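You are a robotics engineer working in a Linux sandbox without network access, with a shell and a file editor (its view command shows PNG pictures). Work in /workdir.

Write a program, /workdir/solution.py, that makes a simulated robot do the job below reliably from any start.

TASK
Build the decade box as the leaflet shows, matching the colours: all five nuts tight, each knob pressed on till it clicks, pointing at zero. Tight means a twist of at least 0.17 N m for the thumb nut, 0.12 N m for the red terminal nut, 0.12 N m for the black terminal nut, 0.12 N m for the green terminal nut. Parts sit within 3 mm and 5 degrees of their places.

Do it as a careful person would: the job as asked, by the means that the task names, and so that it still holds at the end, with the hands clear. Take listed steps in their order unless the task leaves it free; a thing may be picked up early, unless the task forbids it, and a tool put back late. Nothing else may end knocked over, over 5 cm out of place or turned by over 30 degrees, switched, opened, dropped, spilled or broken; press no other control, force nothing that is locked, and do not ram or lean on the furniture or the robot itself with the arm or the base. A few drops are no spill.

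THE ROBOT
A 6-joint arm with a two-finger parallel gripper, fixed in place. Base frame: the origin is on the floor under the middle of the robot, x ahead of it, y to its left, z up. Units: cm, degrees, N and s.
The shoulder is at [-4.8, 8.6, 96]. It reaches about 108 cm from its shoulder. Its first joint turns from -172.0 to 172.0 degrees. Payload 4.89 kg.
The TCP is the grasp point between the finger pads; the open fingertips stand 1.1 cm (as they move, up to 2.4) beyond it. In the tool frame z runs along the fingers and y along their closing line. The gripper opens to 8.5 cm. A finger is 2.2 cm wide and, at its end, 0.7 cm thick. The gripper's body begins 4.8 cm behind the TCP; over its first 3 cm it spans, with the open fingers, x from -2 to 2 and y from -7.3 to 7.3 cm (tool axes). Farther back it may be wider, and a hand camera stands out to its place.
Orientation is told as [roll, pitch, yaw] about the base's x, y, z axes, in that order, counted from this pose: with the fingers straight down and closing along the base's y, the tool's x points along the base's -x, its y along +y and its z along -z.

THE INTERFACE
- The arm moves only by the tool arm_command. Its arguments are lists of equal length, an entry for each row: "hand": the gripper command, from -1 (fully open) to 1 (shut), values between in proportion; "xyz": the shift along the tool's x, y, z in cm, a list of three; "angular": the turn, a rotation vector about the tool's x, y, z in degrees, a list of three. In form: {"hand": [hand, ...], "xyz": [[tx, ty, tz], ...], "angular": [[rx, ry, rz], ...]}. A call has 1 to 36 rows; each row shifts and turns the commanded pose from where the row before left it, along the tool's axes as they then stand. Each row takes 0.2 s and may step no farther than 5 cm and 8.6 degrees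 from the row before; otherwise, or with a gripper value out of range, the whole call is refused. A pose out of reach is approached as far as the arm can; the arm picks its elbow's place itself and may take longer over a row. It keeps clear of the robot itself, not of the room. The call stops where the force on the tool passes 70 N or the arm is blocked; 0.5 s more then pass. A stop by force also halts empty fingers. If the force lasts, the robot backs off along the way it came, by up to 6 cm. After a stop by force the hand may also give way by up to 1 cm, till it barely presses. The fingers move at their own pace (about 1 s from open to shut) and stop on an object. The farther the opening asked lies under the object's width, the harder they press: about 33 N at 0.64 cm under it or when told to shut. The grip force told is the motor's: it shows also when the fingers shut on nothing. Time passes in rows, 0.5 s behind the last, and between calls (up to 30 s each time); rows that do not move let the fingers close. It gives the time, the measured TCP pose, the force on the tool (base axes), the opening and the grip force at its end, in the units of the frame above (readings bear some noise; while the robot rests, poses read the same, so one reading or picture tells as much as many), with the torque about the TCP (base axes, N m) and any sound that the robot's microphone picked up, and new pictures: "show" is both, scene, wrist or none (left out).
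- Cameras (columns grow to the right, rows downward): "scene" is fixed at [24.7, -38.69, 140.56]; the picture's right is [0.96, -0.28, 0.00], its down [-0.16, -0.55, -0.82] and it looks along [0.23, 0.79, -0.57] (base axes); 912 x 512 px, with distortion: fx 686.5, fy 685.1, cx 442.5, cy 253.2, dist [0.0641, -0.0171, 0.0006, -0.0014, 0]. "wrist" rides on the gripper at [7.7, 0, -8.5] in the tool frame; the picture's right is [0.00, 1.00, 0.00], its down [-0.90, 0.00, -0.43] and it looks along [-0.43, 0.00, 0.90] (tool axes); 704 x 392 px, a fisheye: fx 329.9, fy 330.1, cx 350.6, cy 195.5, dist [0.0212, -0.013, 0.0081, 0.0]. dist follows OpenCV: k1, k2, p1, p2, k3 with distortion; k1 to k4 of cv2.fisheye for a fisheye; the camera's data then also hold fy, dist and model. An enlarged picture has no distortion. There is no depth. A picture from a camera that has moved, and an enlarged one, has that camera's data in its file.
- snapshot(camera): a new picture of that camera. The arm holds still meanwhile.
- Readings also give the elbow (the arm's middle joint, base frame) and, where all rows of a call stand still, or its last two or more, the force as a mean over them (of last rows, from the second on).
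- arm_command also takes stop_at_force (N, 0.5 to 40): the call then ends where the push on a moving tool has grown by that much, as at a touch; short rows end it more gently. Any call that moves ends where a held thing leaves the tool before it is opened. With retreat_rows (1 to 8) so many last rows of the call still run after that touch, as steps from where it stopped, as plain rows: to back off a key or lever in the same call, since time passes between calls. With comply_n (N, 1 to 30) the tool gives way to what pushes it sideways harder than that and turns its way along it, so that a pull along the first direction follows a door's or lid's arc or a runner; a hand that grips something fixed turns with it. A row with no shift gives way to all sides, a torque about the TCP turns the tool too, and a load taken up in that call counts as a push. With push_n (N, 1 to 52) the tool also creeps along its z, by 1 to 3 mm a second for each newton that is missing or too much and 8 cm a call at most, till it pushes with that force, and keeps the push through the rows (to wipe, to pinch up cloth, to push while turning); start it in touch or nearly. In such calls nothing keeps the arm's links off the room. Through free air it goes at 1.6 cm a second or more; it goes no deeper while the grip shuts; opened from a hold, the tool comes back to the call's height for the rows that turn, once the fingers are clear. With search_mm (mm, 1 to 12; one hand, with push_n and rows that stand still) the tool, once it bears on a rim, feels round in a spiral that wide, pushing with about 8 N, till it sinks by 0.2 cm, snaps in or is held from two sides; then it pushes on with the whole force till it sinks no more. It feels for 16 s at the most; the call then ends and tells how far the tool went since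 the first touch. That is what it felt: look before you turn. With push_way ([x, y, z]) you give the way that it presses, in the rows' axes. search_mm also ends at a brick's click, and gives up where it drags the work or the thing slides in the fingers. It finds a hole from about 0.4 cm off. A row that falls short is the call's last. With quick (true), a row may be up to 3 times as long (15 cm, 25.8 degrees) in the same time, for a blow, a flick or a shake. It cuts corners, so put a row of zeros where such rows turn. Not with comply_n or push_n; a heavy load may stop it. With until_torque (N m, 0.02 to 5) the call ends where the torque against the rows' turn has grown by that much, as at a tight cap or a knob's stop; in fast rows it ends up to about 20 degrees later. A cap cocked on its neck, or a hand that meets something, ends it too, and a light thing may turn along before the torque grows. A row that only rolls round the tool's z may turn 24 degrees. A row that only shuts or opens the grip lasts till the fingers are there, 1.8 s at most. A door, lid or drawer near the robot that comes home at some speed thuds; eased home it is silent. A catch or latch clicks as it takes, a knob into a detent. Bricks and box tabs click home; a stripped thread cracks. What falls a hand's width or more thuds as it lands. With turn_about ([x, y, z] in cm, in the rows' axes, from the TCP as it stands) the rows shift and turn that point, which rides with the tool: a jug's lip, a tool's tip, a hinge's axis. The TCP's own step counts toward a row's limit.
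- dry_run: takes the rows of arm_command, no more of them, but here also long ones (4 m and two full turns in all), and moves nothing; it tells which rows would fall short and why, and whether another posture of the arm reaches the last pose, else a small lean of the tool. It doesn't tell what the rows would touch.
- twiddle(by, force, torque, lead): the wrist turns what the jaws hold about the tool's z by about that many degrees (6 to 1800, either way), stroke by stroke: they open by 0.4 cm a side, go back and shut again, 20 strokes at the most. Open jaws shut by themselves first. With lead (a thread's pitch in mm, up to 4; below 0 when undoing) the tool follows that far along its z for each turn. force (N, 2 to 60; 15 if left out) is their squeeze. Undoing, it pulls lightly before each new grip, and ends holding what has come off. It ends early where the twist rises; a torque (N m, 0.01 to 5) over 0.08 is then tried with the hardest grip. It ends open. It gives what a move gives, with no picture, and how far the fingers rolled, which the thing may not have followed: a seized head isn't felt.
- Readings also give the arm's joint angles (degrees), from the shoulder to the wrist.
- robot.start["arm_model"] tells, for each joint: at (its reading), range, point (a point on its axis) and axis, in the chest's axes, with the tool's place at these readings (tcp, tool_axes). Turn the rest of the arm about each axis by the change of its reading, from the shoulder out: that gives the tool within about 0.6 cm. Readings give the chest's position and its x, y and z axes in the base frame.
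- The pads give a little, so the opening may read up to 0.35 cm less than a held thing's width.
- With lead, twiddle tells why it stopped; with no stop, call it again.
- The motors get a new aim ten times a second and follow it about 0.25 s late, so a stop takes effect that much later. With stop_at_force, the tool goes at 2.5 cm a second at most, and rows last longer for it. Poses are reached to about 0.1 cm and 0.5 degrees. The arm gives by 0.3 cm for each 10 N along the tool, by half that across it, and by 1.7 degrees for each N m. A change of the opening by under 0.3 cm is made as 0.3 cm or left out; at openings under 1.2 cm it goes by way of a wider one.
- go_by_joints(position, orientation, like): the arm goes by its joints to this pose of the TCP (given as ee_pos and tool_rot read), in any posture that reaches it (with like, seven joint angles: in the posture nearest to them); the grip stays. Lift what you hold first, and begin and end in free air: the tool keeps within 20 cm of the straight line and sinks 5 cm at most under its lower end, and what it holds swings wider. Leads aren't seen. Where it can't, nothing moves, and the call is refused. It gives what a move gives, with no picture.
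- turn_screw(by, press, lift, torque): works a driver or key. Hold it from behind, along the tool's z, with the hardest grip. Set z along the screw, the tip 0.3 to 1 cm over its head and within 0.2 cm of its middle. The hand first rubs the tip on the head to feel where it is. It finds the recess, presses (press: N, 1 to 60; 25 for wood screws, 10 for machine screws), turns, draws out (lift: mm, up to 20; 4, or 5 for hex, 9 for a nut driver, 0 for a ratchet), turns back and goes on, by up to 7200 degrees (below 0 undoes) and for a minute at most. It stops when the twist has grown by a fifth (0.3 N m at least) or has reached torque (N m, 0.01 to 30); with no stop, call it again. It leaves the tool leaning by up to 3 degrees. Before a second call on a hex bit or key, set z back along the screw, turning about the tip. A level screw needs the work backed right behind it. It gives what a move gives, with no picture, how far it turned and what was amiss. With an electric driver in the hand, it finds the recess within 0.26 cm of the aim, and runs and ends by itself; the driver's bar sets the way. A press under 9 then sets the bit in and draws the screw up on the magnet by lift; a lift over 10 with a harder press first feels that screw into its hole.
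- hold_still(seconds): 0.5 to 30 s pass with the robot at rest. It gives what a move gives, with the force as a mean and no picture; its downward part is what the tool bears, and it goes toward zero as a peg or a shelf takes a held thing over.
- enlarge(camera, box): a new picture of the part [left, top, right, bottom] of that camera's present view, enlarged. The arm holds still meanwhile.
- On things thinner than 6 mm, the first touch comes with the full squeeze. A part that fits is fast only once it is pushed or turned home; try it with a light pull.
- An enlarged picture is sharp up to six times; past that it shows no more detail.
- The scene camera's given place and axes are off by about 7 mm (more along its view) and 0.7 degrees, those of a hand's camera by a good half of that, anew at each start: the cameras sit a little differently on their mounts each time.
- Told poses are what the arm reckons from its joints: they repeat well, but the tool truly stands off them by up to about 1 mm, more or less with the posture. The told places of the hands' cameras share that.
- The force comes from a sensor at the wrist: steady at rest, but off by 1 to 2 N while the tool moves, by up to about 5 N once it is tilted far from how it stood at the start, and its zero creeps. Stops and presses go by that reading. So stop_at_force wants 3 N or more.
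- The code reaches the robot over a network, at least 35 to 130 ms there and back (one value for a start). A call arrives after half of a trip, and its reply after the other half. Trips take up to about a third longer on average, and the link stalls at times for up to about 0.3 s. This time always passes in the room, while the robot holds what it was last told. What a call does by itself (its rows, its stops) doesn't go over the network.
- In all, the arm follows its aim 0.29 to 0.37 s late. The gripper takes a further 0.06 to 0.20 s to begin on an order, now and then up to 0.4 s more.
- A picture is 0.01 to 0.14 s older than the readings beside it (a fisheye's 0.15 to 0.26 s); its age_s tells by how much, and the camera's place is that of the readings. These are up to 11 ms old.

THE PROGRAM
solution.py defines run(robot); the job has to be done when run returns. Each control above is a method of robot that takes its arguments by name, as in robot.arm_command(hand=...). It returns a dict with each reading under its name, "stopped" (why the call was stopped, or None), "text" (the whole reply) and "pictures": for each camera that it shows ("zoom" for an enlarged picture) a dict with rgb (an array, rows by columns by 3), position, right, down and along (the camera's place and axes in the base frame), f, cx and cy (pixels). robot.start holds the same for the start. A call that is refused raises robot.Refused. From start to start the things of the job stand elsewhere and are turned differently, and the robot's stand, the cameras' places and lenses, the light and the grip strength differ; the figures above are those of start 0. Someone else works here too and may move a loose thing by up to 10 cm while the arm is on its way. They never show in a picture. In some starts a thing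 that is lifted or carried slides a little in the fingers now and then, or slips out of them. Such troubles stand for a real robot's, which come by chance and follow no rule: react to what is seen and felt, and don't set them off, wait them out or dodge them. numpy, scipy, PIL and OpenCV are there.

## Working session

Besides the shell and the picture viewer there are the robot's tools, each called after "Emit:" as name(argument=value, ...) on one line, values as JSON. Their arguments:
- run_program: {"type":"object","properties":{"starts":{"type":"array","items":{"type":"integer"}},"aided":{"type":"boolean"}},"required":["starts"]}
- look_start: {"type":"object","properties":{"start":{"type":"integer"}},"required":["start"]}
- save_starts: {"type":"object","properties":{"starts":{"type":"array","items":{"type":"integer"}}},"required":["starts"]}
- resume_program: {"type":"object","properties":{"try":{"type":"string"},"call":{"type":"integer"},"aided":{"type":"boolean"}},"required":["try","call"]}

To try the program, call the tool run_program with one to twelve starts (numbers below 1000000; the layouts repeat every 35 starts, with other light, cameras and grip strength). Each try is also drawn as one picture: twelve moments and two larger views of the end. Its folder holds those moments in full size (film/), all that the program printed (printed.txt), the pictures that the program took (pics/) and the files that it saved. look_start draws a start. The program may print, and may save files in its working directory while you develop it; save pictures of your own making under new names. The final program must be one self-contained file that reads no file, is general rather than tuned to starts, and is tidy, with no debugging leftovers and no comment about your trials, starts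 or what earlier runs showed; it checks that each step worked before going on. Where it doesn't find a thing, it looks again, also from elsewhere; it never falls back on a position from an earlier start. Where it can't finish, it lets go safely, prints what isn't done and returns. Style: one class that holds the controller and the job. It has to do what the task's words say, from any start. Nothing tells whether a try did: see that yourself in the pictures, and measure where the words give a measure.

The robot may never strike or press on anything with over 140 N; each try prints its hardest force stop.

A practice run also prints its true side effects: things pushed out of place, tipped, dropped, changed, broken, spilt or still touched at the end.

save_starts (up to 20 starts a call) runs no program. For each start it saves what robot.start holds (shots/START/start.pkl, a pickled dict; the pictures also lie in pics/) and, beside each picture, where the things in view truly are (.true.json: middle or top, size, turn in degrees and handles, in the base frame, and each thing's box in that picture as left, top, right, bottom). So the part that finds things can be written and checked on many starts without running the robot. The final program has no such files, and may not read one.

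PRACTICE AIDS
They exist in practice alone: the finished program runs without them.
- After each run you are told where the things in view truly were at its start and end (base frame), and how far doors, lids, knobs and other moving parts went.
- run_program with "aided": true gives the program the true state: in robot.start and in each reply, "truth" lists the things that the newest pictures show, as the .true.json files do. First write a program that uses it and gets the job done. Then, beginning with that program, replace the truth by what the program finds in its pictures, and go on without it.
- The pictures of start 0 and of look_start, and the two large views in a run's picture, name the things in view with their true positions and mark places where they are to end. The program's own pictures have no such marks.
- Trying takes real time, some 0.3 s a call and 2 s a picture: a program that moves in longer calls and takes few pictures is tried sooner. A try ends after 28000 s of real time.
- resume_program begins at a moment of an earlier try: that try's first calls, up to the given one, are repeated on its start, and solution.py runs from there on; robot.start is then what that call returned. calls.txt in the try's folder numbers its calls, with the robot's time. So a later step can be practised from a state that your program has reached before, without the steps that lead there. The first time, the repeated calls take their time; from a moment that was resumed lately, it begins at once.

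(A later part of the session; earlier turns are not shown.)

```bash
cd /workdir && wc -l src/* dev/*.py && cat src/a_geometry.py src/b_models.py
```

```text
    84 src/a_geometry.py
   218 src/b_models.py
   174 src/c_pictures.py
   160 src/d_finding.py
   560 src/e_builder.py
    14 dev/_a.py
    30 dev/_e.py
    51 dev/base.py
    58 dev/cal1.py
    67 dev/ctl0.py
    69 dev/debug.py
    54 dev/dims.py
    31 dev/e1.py
    24 dev/e10.py
    19 dev/e11.py
    28 dev/e12.py
    21 dev/e2.py
    22 dev/e3.py
    37 dev/e4.py
    34 dev/e5.py
    44 dev/e6.py
    16 dev/e7.py
    12 dev/e8.py
    41 dev/e9.py
     6 dev/ed.py
    18 dev/lab.py
     8 dev/lg.py
  1196 dev/lib.py
    46 dev/meas.py
    12 dev/mont.py
    12 dev/rect.py
    48 dev/rl.py
    23 dev/t1.py
    38 dev/t2.py
    39 dev/t3.py
    20 dev/tight.py
     9 dev/tools.py
    20 dev/tri.py
    57 dev/vis0.py
   333 dev/vision.py
  3753 total
"""Builds the decade box: switch decks, dial panel, thumb nuts, collars, terminal nuts, knobs.

Units are cm, degrees and N. A pose is a 4 x 4 matrix in the base frame. Things are modelled as
stacks of cylinders and boxes, and are found by matching those models to the wrist pictures.
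A step that goes wrong raises RuntimeError; the robot then looks round afresh and tries it again.
"""
from types import SimpleNamespace

import cv2
import numpy as np
from scipy import ndimage
from scipy.optimize import least_squares, linear_sum_assignment
from scipy.spatial.transform import Rotation

# ---------------------------------------------------------------- geometry

UP = np.array([0.0, 0.0, 1.0])
FINGERS_DOWN = np.diag([-1.0, 1.0, -1.0, 1.0])


def pose(xyz=(0, 0, 0), yaw=0.0, turn=(0, 0, 0)):
    """The pose at xyz, turned by the rotation vector `turn` and then by yaw about z."""
    out = np.eye(4)
    out[:3, :3] = (Rotation.from_euler("z", yaw, degrees=True)
                   * Rotation.from_rotvec(turn, degrees=True)).as_matrix()
    out[:3, 3] = xyz
    return out


def shifted(frame, shift):
    out = frame.copy()
    out[:3, 3] += shift
    return out


def apply(frame, points):
    return np.asarray(points, float) @ frame[:3, :3].T + frame[:3, 3]


def inverse(frame):
    return np.linalg.inv(frame)


def turn_of(frame):
    return Rotation.from_matrix(frame[:3, :3]).as_rotvec(degrees=True)


def yaw_of(frame):
    return np.degrees(np.arctan2(-frame[0, 1], frame[1, 1]))


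def tilt_of(frame):
    return np.degrees(np.arccos(np.clip(frame[2, 2], -1, 1)))


def wrap(angle):
    return (angle + 180) % 360 - 180


def heading(angle):
    return np.array([np.cos(np.radians(angle)), np.sin(np.radians(angle)), 0.0])


def bearing_of(vector):
    return np.degrees(np.arctan2(vector[1], vector[0]))


def length(vector):
    return np.linalg.norm(vector, axis=-1)


def grid(half_x, half_y, step):
    """Level offsets that fill a rectangle about the origin, as an array of rows by columns by 3."""
    xs, ys = (step * np.arange(-round(h / step), round(h / step) + 1) for h in (half_x, half_y))
    x, y = np.meshgrid(xs, ys, indexing="ij")
    return np.stack([x, y, 0 * x], axis=-1)


def peaks(score, spacing, least):
    """The indices of the local maxima of a map, the highest first."""
    cells = np.argwhere((score == ndimage.maximum_filter(score, spacing)) & (score > least))
    return [tuple(cell) for cell in cells[np.argsort(-score[tuple(cells.T)])]]


# ---------------------------------------------------------------- models of the things

PAINTS = {"red": (175, 40, 35), "yellow": (200, 160, 30), "green": (35, 135, 65),
          "blue": (35, 70, 180), "brass": (170, 125, 25), "black": (48, 46, 46),
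          "hole": (8, 8, 8), "white": (215, 212, 200), "metal": (130, 130, 130),
          "board": (45, 105, 60), "steel": (55, 68, 82), "bench": (112, 134, 145),
          "hand": (25, 25, 25)}
PAINT_NAMES = list(PAINTS)
PAINT_LOGS = np.log(np.array(list(PAINTS.values())) + 25.0)

DIALS = {"red": (-6.9, 2.2), "yellow": (-2.3, 2.2), "green": (2.3, 2.2), "blue": (6.9, 2.2)}
POSTS = {"red": (-4.2, -3.2), "black": (0.0, -3.2), "green": (4.2, -3.2)}
STUDS = [(-9.1, -3.6), (9.1, -3.6)]
HANDLES = [(-10.1, 2.2), (10.1, 2.2)]
BOARD_TOP, SEAT_TOP, RIM, PANEL_TOP, STUD_TOP, SHAFT_TOP, POST_TOP = 0.7, 1.2, 4.4, 4.6, 5.6, 6.0, 6.7
PANEL_REST, HANDLE_TOP, PITCH = 1.4, 2.8, 0.08
LEAFLET_SLOPE = 65          # the leaflets lean back and rise no more steeply than this

# For each kind: its width in the grip, the fingertips' height over its foot, and the height of its foot
# in the case where it meets its pin or seat, where it stops when lowered lightly, and where it is home.
KINDS = {"deck": dict(width=2.18, grip=2.4, meets=SEAT_TOP, stops=BOARD_TOP, home=BOARD_TOP),
         "panel": dict(width=0.6, grip=0.45, meets=POST_TOP, stops=RIM, home=RIM),
         "thumb nut": dict(width=2.38, grip=0.65, meets=STUD_TOP, stops=5.1, home=PANEL_TOP, tight=0.17),
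         "collar": dict(width=1.87, grip=0.3, meets=POST_TOP, stops=PANEL_TOP, home=PANEL_TOP),
         "terminal nut": dict(width=1.79, grip=0.7, meets=POST_TOP, stops=6.3, home=5.8, tight=0.12),
         "knob": dict(width=2.5, grip=0.5, meets=SHAFT_TOP, stops=4.88, home=4.78)}


def disc(paint, radius, bottom, top, at=(0, 0)):
    return SimpleNamespace(round=True, paint=PAINT_NAMES.index(paint),
                           middle=np.array([*at, (bottom + top) / 2]),
                           half=np.array([radius, radius, (top - bottom) / 2]))


def block(paint, half, bottom, top, at=(0, 0)):
    return SimpleNamespace(round=False, paint=PAINT_NAMES.index(paint),
                           middle=np.array([*at, (bottom + top) / 2]),
                           half=np.array([*half, (top - bottom) / 2]))


def part_shape(kind, colour):
    """A part that stands on its foot. A deck's key lies along -y, a knob points along +y."""
    if kind == "panel":
        return panel_shape()
    if kind == "deck":
        return [block(colour, (1.485, 1.485), 0.06, 0.7), block(colour, (0.48, 0.36), 0.06, 0.68, (0, -1.83)),
                disc(colour, 1.25, 0.7, 2.0), disc("white", 1.44, 2.0, 2.22),
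                disc("metal", 1.08, 2.22, 3.44), disc(colour, 0.893, 3.44, 3.46),
                disc("metal", 0.297, 3.46, 5.25)]
    if kind == "knob":
        return [disc(colour, 1.385, 0.02, 0.25), disc(colour, 1.225, 0.25, 1.7), disc("black", 0.99, 1.72, 1.75),
                block("white", (0.09, 0.6), 1.76, 1.79, (0, 0.68)),
                block("metal", (0.085, 0.06), 0.25, 1.76, (0, 1.22)), disc("hole", 0.32, 0, 0.02)]
    foot, radius, top = {"collar": (0.02, 0.935, 1.2), "terminal nut": (0.32, 0.885, 2.08),
                         "thumb nut": (0.6, 1.175, 1.61)}[kind]
    stem = [] if kind == "collar" else [disc("brass", 0.65, 0.02, foot)]
    return stem + [disc(colour, radius, foot, top), disc("hole", 0.278, 0, top + 0.02)]


def make_part(kind, colour, seat):
    """A part of the job; `seat` is its place in the case's frame."""
    return SimpleNamespace(kind=kind, name=f"{colour} {kind}", seat=seat, shape=part_shape(kind, colour),
                           look={"brass": "yellow", "black": "dark"}.get(colour, colour),
                           keyed=kind in ("deck", "panel", "knob"), pose=None, not_at=[],
                           placed=False, done=False, **KINDS[kind])


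def list_parts():
    """The parts in the leaflet's order."""
    return [*(make_part("deck", colour, at) for colour, at in DIALS.items()),
            make_part("panel", "white", (0, 0)),
            *(make_part("thumb nut", "brass", at) for at in STUDS),
            *(make_part(kind, colour, at) for kind in ("collar", "terminal nut") for colour, at in POSTS.items()),
            *(make_part("knob", colour, at) for colour, at in DIALS.items())]


def case_shape():
    shape = [block("steel", (11, 0.12), 0, RIM, (0, y)) for y in (-5.48, 5.48)]
    shape += [block("steel", (0.12, 5.6), 0, RIM, (x, 0)) for x in (-10.88, 10.88)]
    shape += [block("board", (10.76, 5.36), 0, BOARD_TOP)]
    for colour, (x, y) in DIALS.items():
        shape += [block(colour, (1.85, 0.15), BOARD_TOP, SEAT_TOP, (x, y + 1.7))]
        for side in (-1, 1):
            shape += [block(colour, (0.15, 1.85), BOARD_TOP, SEAT_TOP, (x + 1.7 * side, y)),
                      block(colour, (0.5, 0.15), BOARD_TOP, SEAT_TOP, (x + 1.07 * side, y - 1.7))]
    for at in POSTS.values():
        shape += [disc("metal", 0.6, BOARD_TOP, RIM - 0.01, at), disc("white", 0.6, RIM - 0.01, RIM, at),
                  disc("brass", 0.24, RIM, POST_TOP - 0.1, at)]
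    for at in STUDS:
        shape += [disc("metal", 0.5, BOARD_TOP, RIM, at), disc("metal", 0.24, RIM, STUD_TOP - 0.1, at)]
    return shape


def panel_shape():
    shape = [block("white", (11, 5.6), 0, 0.2)]
    for colour, (x, y) in DIALS.items():
        shape += [disc("hole", 0.41, 0.2, 0.202, (x, y)), block(colour, (1.59, 0.35), 0.2, 0.202, (x, -0.42))]
    shape += [disc("hole", 0.35, 0.2, 0.202, at) for at in [*POSTS.values(), *STUDS]]
    for x, y in HANDLES:
        shape += [block("metal", (0.3, 2.5), HANDLE_TOP - 0.8, HANDLE_TOP, (x, y))]
        shape += [block("metal", (0.3, 0.3), 0.2, HANDLE_TOP - 0.8, (x, y + dy)) for dy in (-2.2, 2.2)]
    return shape


def fingertip(opening):
    """How far the fingertips stand beyond the TCP."""
    return np.interp(opening, [0, 2, 3.2, 4.5, 6.5, 8.5], [2.4, 2.43, 2.35, 2.19, 1.8, 1.1])


def finger_shape(opening):
    """What the fingers hide from the wrist camera, in the tool frame."""
    tip, shape = fingertip(opening), []
    for side in (-1, 1):
        shape += [block("hand", (1.2, 0.45), tip - 3.8, tip + 0.1, (0, side * (opening / 2 + 0.42))),
                  block("hand", (1.0, 0.75), tip - 3.8, tip - 0.2, (0, side * (opening / 2 + 0.9))),
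                  block("hand", (2.1, 2.2), -9, tip - 3.2, (0, side * (opening / 2 + 2.2)))]
    return shape


def hand_points(opening):
    """Points that fill the hand and its camera, in the tool frame."""
    tip, face = fingertip(opening), opening / 2
    solids = [block("hand", (2, 6.5), -10, tip - 6), disc("hand", 3.9, -28, -7),
              block("hand", (2, 1.4), -11, -6.8, (7.9, 0)), block("hand", (1.5, 1.5), -13, -9, (-4.5, 0))]
    for side in (-1, 1):
        solids += [block("hand", (1.1, 0.375), tip - 3.8, tip, (0, side * (face + 0.375))),
                   block("hand", (0.8, 0.3), tip - 3.8, tip - 0.7, (0, side * (face + 1.05))),
                   block("hand", (1.9, 1.65), tip - 6, tip - 3.9, (0, side * (face + 1.65)))]
    return fill(solids)


def fill(shape):
    """A few points in each solid of a shape, its corners or rim among them."""
    points = []
    for solid in shape:
        axes = [np.linspace(-1, 1, 2 + int(np.sqrt(4 * half))) for half in solid.half]
        unit = np.stack(np.meshgrid(*axes), axis=-1).reshape(-1, 3)
        if solid.round:
            unit[:, :2] /= np.maximum(length(unit[:, :2]), 1)[:, None]
        points.append(solid.middle + unit * solid.half)
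    return np.concatenate(points)


def bounds(shape):
    """The middle of a shape and the radius of a ball that holds it."""
    low = np.min([solid.middle - solid.half for solid in shape], axis=0)
    high = np.max([solid.middle + solid.half for solid in shape], axis=0)
    return (low + high) / 2, length(high - low) / 2


def gaps(scene, points, most=3.0):
    """How far each point is from the nearest solid in a list of (shape, pose); below zero inside."""
    gap = np.full(points.shape[:-1], most)
    for shape, frame in scene:
        middle, radius = bounds(shape)
        near = length(points - apply(frame, middle)) < radius + most
        local, least = apply(inverse(frame), points[near]), gap[near]
        for solid in shape if near.any() else []:
            beyond = abs(local - solid.middle) - solid.half
            if solid.round:
                beyond[:, 0], beyond[:, 1] = length((local - solid.middle)[:, :2]) - solid.half[0], -np.inf
            least = np.minimum(least, length(np.maximum(beyond, 0)) + np.minimum(beyond.max(axis=1), 0))
        gap[near] = least
    return gap


def cast(scene, origin, rays, shrink=0.0):
    """For each ray: the paint of what it meets first in a list of (shape, pose), and how far off."""
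    paint, depth = np.full(len(rays), PAINT_NAMES.index("bench")), np.full(len(rays), np.inf)
    for shape, frame in scene:
        start, way = apply(inverse(frame), origin), frame[:3, :3].T @ rays.T + 1e-12
        middle, radius = bounds(shape)
        within_sight = ((middle - start) @ way) ** 2 > length(middle - start) ** 2 - radius ** 2
        for solid in shape if within_sight.any() else []:
            offset, half = start - solid.middle, np.maximum(solid.half - shrink, 0)
            slabs = (-half - offset)[:, None] / way, (half - offset)[:, None] / way
            near, far = np.minimum(*slabs).max(axis=0), np.maximum(*slabs).min(axis=0)
            if solid.round:
                a, b = way[0] ** 2 + way[1] ** 2, offset[:2] @ way[:2]
                gap = b * b - a * (offset[:2] @ offset[:2] - half[0] ** 2)
                root = np.sqrt(np.maximum(gap, 0))
                near, far = np.maximum(near, (-b - root) / a), np.minimum(far, (-b + root) / a)
            hit = (near < far) & (near > 0) & (near < depth)
            paint[hit], depth[hit] = solid.paint, near[hit]
    return paint, depth


def outline(shape, eye, spacing):
    """Points on the edges of a shape as seen from `eye`, and the edges' directions there."""
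    points, tangents = [], []

    def add_line(a, b):
        count = int(length(b - a) / spacing)
        points.extend(a + (b - a) * (i + 0.5) / count for i in range(count))
        tangents.extend([(b - a) / max(length(b - a), 1e-9)] * count)

    for solid in shape:
        middle, half = solid.middle, solid.half
        levels = [half[2] * UP, -half[2] * UP] if half[2] > 0.02 else [half[2] * UP]
        if solid.round:
            angles = np.linspace(0, 2 * np.pi, max(32, int(6.3 * half[0] / spacing)), endpoint=False)
            ring = np.stack([np.cos(angles), np.sin(angles), 0 * angles], axis=1)
            for level in levels:
                points.extend(middle + level + half[0] * ring)
                tangents.extend(np.cross(UP, ring))
            to_eye = (eye - middle)[:2]
            spread = np.degrees(np.arccos(min(1, half[0] / max(length(to_eye), 1e-9))))
            for side in (-1, 1):
                flank = middle + half[0] * heading(bearing_of(to_eye) + side * spread)
                add_line(flank - half[2] * UP, flank + half[2] * UP)
        else:
            corners = [middle + half * signs for signs in ((1, 1, 0), (-1, 1, 0), (-1, -1, 0), (1, -1, 0))]
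            for level in levels:
                for i in range(4):
                    add_line(corners[i - 1] + level, corners[i] + level)
    return np.array(points), np.array(tangents)
```

```bash
cd /workdir && cat src/c_pictures.py
```

```text
# ---------------------------------------------------------------- pictures

LOOKS = ("bench", "red", "yellow", "green", "blue", "dark", "light", "grey")
LIKENESS = np.array([                                   # how well each look suits each paint
    [-1, 1, -1, -1, -1, 0.1, 0, 0.1],                   # red
    [-1, -1, 1, -1, -1, 0.1, 0, 0.1],                   # yellow
    [-1, -1, -1, 1, -1, 0.1, 0, 0.1],                   # green
    [-1, -1, -1, -1, 1, 0.1, 0, 0.1],                   # blue
    [-1, -1, 1, -1, -1, 0.1, 0, 0.1],                   # brass
    [-1, -0.5, -0.5, -0.5, -0.5, 1, 0, 0.5],            # black
    [-0.3, 0, 0, 0, 0, 1, -0.3, 0.3],                   # hole
    [-1, -0.3, -0.3, -0.3, -0.3, -0.5, 1, 0.5],         # white
    [-0.3, 0, 0, 0, 0, 0.5, 0.8, 0.8],                  # metal
    [-1, -1, -1, 1, -1, 0.3, -0.5, 0.3],                # board
    [-0.3, -1, -1, -0.5, -0.5, 1, -0.5, 0.3],           # steel
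    [1, -1, -1, -1, -1, -1, -0.5, 0]])                  # bench


def classify(rgb):
    """The look of each pixel, once exposure and colour cast are evened out on the bench mat."""
    rgb = cv2.GaussianBlur(rgb.astype(np.float32), (0, 0), 0.6) + 4
    r, g, b = np.moveaxis(rgb, 2, 0)
    bluish = (b > 1.12 * r) & (b < 1.7 * r) & (g > 1.04 * r) & (g > 60) & (g > 0.75 * b)
    ratio = rgb / (np.median(rgb[bluish], axis=0) if bluish.mean() > 0.03 else PAINTS["bench"])
    log_r, log_g, log_b = np.moveaxis(np.log(ratio), 2, 0)
    even = ratio * PAINTS["bench"]
    r, g, b = np.moveaxis(even, 2, 0)
    mat = (np.hypot(log_r - log_g, log_b - log_g) < 0.11) & (log_g > -0.45) & (log_g < 0.35)
    rules = [ndimage.binary_opening(mat, np.ones((3, 3))),
             (r > 1.3 * np.maximum(g, b) + 4) & (g - b < 0.35 * (r - b)),
             (np.minimum(r, g) > 1.3 * b + 5) & (r > 0.92 * g),
             g > 1.12 * np.maximum(r, b) + 3,
             (b > 1.27 * g + 5) & (b > 1.55 * r),
             even.max(axis=2) < 90,
             even.min(axis=2) > 145]
    return np.select(rules, range(len(rules)), LOOKS.index("grey")).astype(np.uint8)


def make_view(picture, mount, blinds=()):
    """A picture with its camera's pose, corrected for how the camera sits on its mount."""
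    left, _, right = np.linalg.svd(np.array([picture["right"], picture["down"], picture["along"]]).T)
    told = pose(picture["position"])
    told[:3, :3] = left @ right
    logs = np.log(cv2.GaussianBlur(picture["rgb"].astype(np.float32), (0, 0), 0.8) + 25)
    return SimpleNamespace(told=told, frame=told @ mount, logs=logs, looks=classify(picture["rgb"]),
                           focal=np.array([picture["f"], picture.get("fy", picture["f"])]),
                           centre=np.array([picture["cx"], picture["cy"]]), blinds=list(blinds),
                           fisheye=picture["dist"] if picture.get("model") == "fisheye" else None)


def project(view, points):
    local = apply(inverse(view.frame), points)
    flat = local[..., :2] / np.maximum(local[..., 2:], 1e-3)
    if view.fisheye is not None:
        r = np.maximum(length(flat), 1e-9)
        angle = np.arctan(r)
        flat *= (angle / r * np.polyval([*view.fisheye[::-1], 1], angle * angle))[..., None]
    return flat * view.focal + view.centre


def in_picture(view, pixels, margin=2):
    inside = ((pixels > margin) & (pixels < np.array(view.looks.shape[::-1]) - 1 - margin)).all(axis=-1)
    return inside if view.fisheye is None else inside & (length(pixels - view.centre) < 1.05 * view.focal[0])


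def looks_at(view, pixels):
    rows, columns = view.looks.shape
    cells = np.rint(np.clip(pixels, 0, (columns - 1, rows - 1))).astype(int)
    return view.looks[cells[..., 1], cells[..., 0]]


def shows(view, points, *looks):
    """Which of the points are seen against one of these looks."""
    pixels = project(view, points)
    return in_picture(view, pixels) & np.isin(looks_at(view, pixels), [LOOKS.index(look) for look in looks])


def sample(image, pixels):
    """The image's values at a two-dimensional array of pixel positions."""
    pixels = pixels.astype(np.float32)
    return cv2.remap(image, pixels[..., 0], pixels[..., 1], cv2.INTER_LINEAR, borderMode=cv2.BORDER_REPLICATE)


def rays_to(view, points):
    rays = points - view.frame[:3, 3]
    return rays / length(rays)[..., None]


def visible_edges(view, shape, frame, others, spacing):
    """The shape's edge points that should show as a change of colour in this view."""
    eye = view.frame[:3, 3]
    local, tangents = outline(shape, apply(inverse(frame), eye), spacing)
    points = apply(frame, local)
    across = np.cross(rays_to(view, points), tangents @ frame[:3, :3].T)
    across /= np.maximum(length(across), 1e-9)[:, None]
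    scene = [(shape, frame), *others]
    paint_a, paint_b = (cast(scene, eye, rays_to(view, points + step * across))[0] for step in (-0.012, 0.012))
    in_sight = cast(scene, eye, rays_to(view, points), shrink=0.005)[1] > length(points - eye)
    change = PAINT_LOGS[paint_b] - PAINT_LOGS[paint_a]
    grey = change.mean(axis=1, keepdims=True)
    shiny = np.isin(np.stack([paint_a, paint_b]), PAINT_NAMES.index("metal")).any(axis=0)
    change -= grey * np.where(shiny, 1, np.where(length(change - grey) > 0.5, 0.85, 0))[:, None]
    hidden = np.isin(np.stack([paint_a, paint_b]), PAINT_NAMES.index("hand")).any(axis=0)
    keep = (length(change) > 0.45) & in_sight & ~hidden & in_picture(view, project(view, points), 6)
    normals = project(view, points + 0.01 * across) - project(view, points)
    return SimpleNamespace(view=view, local=local[keep], paints=np.stack([paint_a, paint_b], axis=1)[keep],
                           normals=normals[keep] / length(normals[keep])[:, None],
                           change=change[keep] / length(change[keep])[:, None])


def trace_edges(edges, frame, reach):
    """Looks within `reach` cm across each edge for the change of colour that is expected there."""
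    view, points = edges.view, apply(frame, edges.local)
    edges.scale = length(points - view.frame[:3, 3]) / view.focal[0]
    pixels, span = project(view, points), reach / np.median(edges.scale) + 1.5
    steps = np.arange(-span - 1.5, span + 1.6, 0.5)
    strips = sample(view.logs, pixels[:, None] + steps[:, None] * edges.normals[:, None])
    profile = np.einsum("nsc,nc->ns", strips, edges.change)
    rise, steps = profile[:, 6:] - profile[:, :-6], steps[3:-3]
    best = np.clip((rise * np.exp(-0.5 * (steps / span) ** 2)).argmax(axis=1), 1, len(steps) - 2)
    before, peak, after = (rise[np.arange(len(best)), best + i] for i in (-1, 0, 1))
    nudge = np.clip(0.5 * (before - after) / np.minimum(before - 2 * peak + after, -1e-6), -1, 1)
    edges.found = pixels + (steps[best] + 0.5 * nudge)[:, None] * edges.normals
    edges.clear = peak > 0.07


def edge_errors(edges, frame):
    misses = project(edges.view, apply(frame, edges.local)) - edges.found
    return (misses * edges.normals).sum(axis=1) * edges.scale


def fit(views, shape, guess, slack, others=(), reaches=(0.25, 0.12, 0.06, 0.04), spacing=0.1):
    """Refines a pose on the edges in the pictures.

    `slack` tells how far the guess may be off in x, y, z and in turns about these (the shape's axes).
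    The result holds the pose, the share of the expected edges that were seen, and as its
    support the number of edge points that were seen less the number that were missed.
    """
    slack = np.array(slack, float)
    free, change = slack > 0, np.zeros(6)
    result = SimpleNamespace(pose=guess, share=0.0, support=-np.inf, edges=[])

    def moved(values):
        change[free] = values
        return guess @ pose(change[:3], turn=change[3:])

    for reach in reaches:
        seen = [visible_edges(view, shape, result.pose, [*others, *view.blinds], spacing) for view in views]
        seen = [edges for edges in seen if len(edges.local) > 5]
        if not seen:
            return result
        for edges in seen:
            trace_edges(edges, result.pose, reach)
        soft = max(reach / 4, 0.012)

        def cost(values):
            errors = np.concatenate([edge_errors(e, moved(values))[e.clear] for e in seen]) / soft
            return np.concatenate([np.sign(errors) * np.sqrt(np.log1p(errors ** 2)), 3 * values / slack[free]])

        result.pose = moved(least_squares(cost, change[free], x_scale=slack[free], max_nfev=15).x)
    for edges in seen:
        edges.good = edges.clear & (abs(edge_errors(edges, result.pose)) < 0.03 + 0.7 * edges.scale)
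    good = np.concatenate([edges.good for edges in seen])
    result.edges, result.share, result.support = seen, good.mean(), 2 * good.sum() - len(good)
    return result


def best_turn(view, part, guess, others):
    """The pose, turned about the part's axis to where its key or pointer is seen."""
    fits = [fit([view], part.shape, guess @ pose(yaw=yaw), (0.3, 0.3, 0, 0, 0, 15), others, (0.3, 0.12, 0.06))
            for yaw in range(0, 360, 15) if part.keyed]
    return max(fits, key=lambda result: result.support).pose if fits else guess
```

```bash
cd /workdir && cat src/d_finding.py
```

```text
def likeness(view, shape, frame, others, offsets):
    """How much the view looks like the shape on the bench, from -1 to 1, at each offset of its pose.

    The result is None where too little of the shape would be in sight.
    """
    middle, radius = bounds(shape)
    centre, eye, step = apply(frame, middle), view.frame[:3, 3], (radius + 0.3) / (14 if radius < 5 else 40)
    if not in_picture(view, project(view, centre)):
        return None
    plane = np.linalg.svd([centre - eye])[2][1:]
    points = centre + grid(radius + 0.3, radius + 0.3, step)[..., :2] @ plane
    paint, depth = cast([(shape, frame)], eye, rays_to(view, points.reshape(-1, 3)))
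    inside = np.isfinite(depth)
    near = (ndimage.distance_transform_edt(~inside.reshape(points.shape[:2])) <= max(1.5, 0.4 / step)).ravel()
    points, paint, depth, inside = points.reshape(-1, 3)[near], paint[near], depth[near], inside[near]
    pixels = project(view, points)
    cover = cast([*others, *view.blinds], eye, rays_to(view, points))[1]
    seen = in_picture(view, pixels) & np.where(inside, cover > depth, np.isinf(cover))
    if seen[inside].mean() < 0.6 or seen[~inside].mean() < 0.2:
        return None
    weights = seen * np.where(inside, 0.6 / seen[inside].sum(), 0.4 / seen[~inside].sum())
    shifts = project(view, centre + offsets) - project(view, centre)
    return LIKENESS[paint, looks_at(view, pixels + shifts[:, None])] @ weights


def match(views, shape, frames, others, reach, step):
    """The best of these poses, shifted by up to `reach`, as (score, pose), on the views that agree best."""
    offsets, best = grid(reach, reach, step).reshape(-1, 3), (-1.0, frames[0])
    for frame in frames:
        scores = [likeness(view, shape, frame, others, offsets) for view in views]
        scores = [score for score in scores if score is not None]
        if scores:
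            top = np.sort(scores, axis=0)[-4:]
            score = top.sum(axis=0) / max(len(top), min(len(views), 1.5))
            if score.max() > best[0]:
                best = score.max(), shifted(frame, offsets[score.argmax()])
    return best


# ---------------------------------------------------------------- finding the things

def find_plate(views, shape, centre, face, look, others=()):
    """The pose of the panel or the case, by its broad face that lies `face` above its origin, or None."""
    step, candidates = 0.5, []
    ground, cells = centre + grid(60, 60, step), grid(14, 14, step)
    for view in views:
        filled = shows(view, ground + face * UP, look).astype(np.float32)
        bare = shows(view, ground + face * UP, "bench").astype(np.float32)
        scores = []
        for yaw in range(0, 180, 6):
            outside = (abs(apply(pose(yaw=-yaw), cells))[..., :2] - (10.8, 5.4)).max(axis=2)
            body, rim = outside < 0, (outside > 0.5) & (outside < 2.5)
            scores.append(cv2.filter2D(filled, -1, body / body.sum() - rim / rim.sum())
                          + cv2.filter2D(bare, -1, 0.3 * rim / rim.sum() - body / body.sum()))
        score, turn = np.max(scores, axis=0), 6 * np.argmax(scores, axis=0)
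        candidates += [(score[cell], ground[cell], turn[cell]) for cell in peaks(score, 25, 0.3)[:2]]
    for _, place, yaw in sorted(candidates, key=lambda candidate: -candidate[0])[:5]:
        results = []
        for flip in (0, 180):
            frames = [pose(place, yaw + flip + change) for change in range(-6, 7, 3)]
            guess = match(views, shape, frames, others, 2.0, 0.5)[1]
            result = fit(views, shape, guess, (2, 2, 2, 0, 0, 6), others, (1.0, 0.6, 0.3, 0.15), 0.4)
            results.append((colours_agree(views, result.pose, shape), result.share, result.pose))
        agreement, share, frame = max(results, key=lambda result: result[0])
        if agreement > 0.15 and share > 0.35:
            return frame
    return None


def colours_agree(views, frame, shape):
    """The share of the shape's red, yellow and blue marks that the best view shows in their places."""
    marks = [solid for solid in shape if PAINT_NAMES[solid.paint] in ("red", "yellow", "blue")]
    return max(np.mean([shows(view, apply(frame, mark.middle + mark.half * UP), PAINT_NAMES[mark.paint])
                        for mark in marks]) for view in views)


def standing(part, place, step):
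    """The poses of a part that stands on its foot at this place, `step` degrees apart."""
    return [pose(place, yaw) for yaw in (range(0, 360, step) if part.keyed else [0])]


def identify(views, part, place, others):
    """How well the part, standing near this place, explains the views: (score up to 1, pose)."""
    score, frame = match(views, part.shape, standing(part, place, 30)[:3], others, 1.2, 0.2)
    if score < 0.42:
        return 0.0, frame
    score, frame = match(views, part.shape, standing(part, frame[:3, 3], 15), others, 0.2, 0.1)
    result = fit(views, part.shape, frame, (0.5, 0.5, 0, 0, 0, 8 * part.keyed), others, (0.3, 0.2), 0.25)
    return (score + result.share) / 2, result.pose


def find_parts(views, ground, parts, others):
    """Sets the pose of each of these parts on the bench, or None where it isn't found."""
    step = length(ground[1, 0] - ground[0, 0])
    bare = np.max([shows(view, ground, "bench") for view in views], axis=0).astype(float)
    close, around = (ndimage.uniform_filter(bare, round(size / step)) for size in (1.5, 7))
    in_the_open = (close < 0.75) & (around > 0.35) & (gaps(others, ground + UP) > 0.8)
    for look in {part.look for part in parts}:
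        alike, places = [part for part in parts if part.look == look], []
        glossy = ["grey"] if look == "dark" else []
        spots = [shows(view, ground + 0.8 * UP, look, *glossy).astype(float) for view in views]
        spots = [-ndimage.gaussian_laplace(spot, 0.9 / step) * (0.9 / step) ** 2 for spot in spots]
        votes = np.sort(spots, axis=0)[-4:].mean(axis=0) * in_the_open * around
        for cell in peaks(votes, round(3 / step), 0.06)[:14]:
            if all(length(ground[cell] - frame[:3, 3]) > 2.2 for found in places for score, frame in found if score):
                places.append([identify(views, part, ground[cell], others) for part in alike])
        scores = np.array([[score for score, _ in found] for found in places]).reshape(-1, len(alike))
        for column, part in enumerate(alike):
            part.pose = None
            for row, found in enumerate(places):
                scores[row, column] -= 0.1 * sum(length(found[column][1][:3, 3] - at) < 1 for at in part.not_at)
        for row, column in zip(*linear_sum_assignment(np.maximum(scores - 0.4, 0), maximize=True)):
            if scores[row, column] > 0.4:
                alike[column].pose = places[row][column][1]


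def sit_of_camera(views, panel):
    """How the camera sits on its mount, and the panel's true pose, from views of it from several sides."""
    shape = panel_shape()
    fits = [fit([view], shape, panel, (2, 2, 2, 3, 3, 3), (), (1.0, 0.6, 0.3, 0.12, 0.06, 0.04), 0.2)
            for view in views]
    seen = [result.edges[0] for result in fits if result.share > 0.6]
    if len(seen) < 3:
        raise RuntimeError("the panel wasn't seen clearly enough to calibrate the camera")

    def unpack(values):
        return pose(values[:3], turn=values[3:6]), panel @ pose(values[6:9], values[9])

    def cost(values):
        mount, frame = unpack(values)
        for edges in seen:
            edges.view.frame = edges.view.told @ mount
        return np.concatenate([*(edge_errors(edges, frame)[edges.good] / 0.03 for edges in seen), values[:6]])

    return unpack(least_squares(cost, np.zeros(10), loss="soft_l1").x)


def map_obstacles(views, ground, known):
    """A map of the things that have no model: they may reach up to where some view sees the bench behind.

    Gives the distance from them for each cell at each level, and the cells that are bare bench.
    """
    step = length(ground[1, 0] - ground[0, 0])
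    levels = np.arange(0, 20, step)
    heights, unseen = np.zeros(ground.shape[:2]), np.ones(ground.shape[:2], bool)
    for level in levels:
        unseen[unseen] = ~np.any([shows(view, ground[unseen] + level * UP, "bench") for view in views], axis=0)
        heights[unseen] = level + step
    bare = ndimage.binary_opening(heights == 0, iterations=3)
    before_the_bench = np.cumsum(bare, axis=0) == 0
    modelled = np.minimum(gaps(known, ground + 0.5 * UP), gaps(known, ground + 1.5 * UP)) < 1.0
    heights[before_the_bench | modelled] = 0
    white = np.max([shows(view, ground, "light") for view in views], axis=0) & (heights > 0)
    leaflet = ndimage.uniform_filter(white - 0.35 * (heights > 0), round(8 / step)) > 0
    slope = 1 + np.tan(np.radians(LEAFLET_SLOPE)) * step * np.cumsum(leaflet & (heights > 0), axis=0)
    heights[leaflet] = np.minimum(heights, slope)[leaflet]
    solid = ndimage.grey_closing(heights, size=3)[..., None] > levels
    return step * (ndimage.distance_transform_edt(~solid) - ndimage.distance_transform_edt(solid) - 0.5 * ~solid), bare
```

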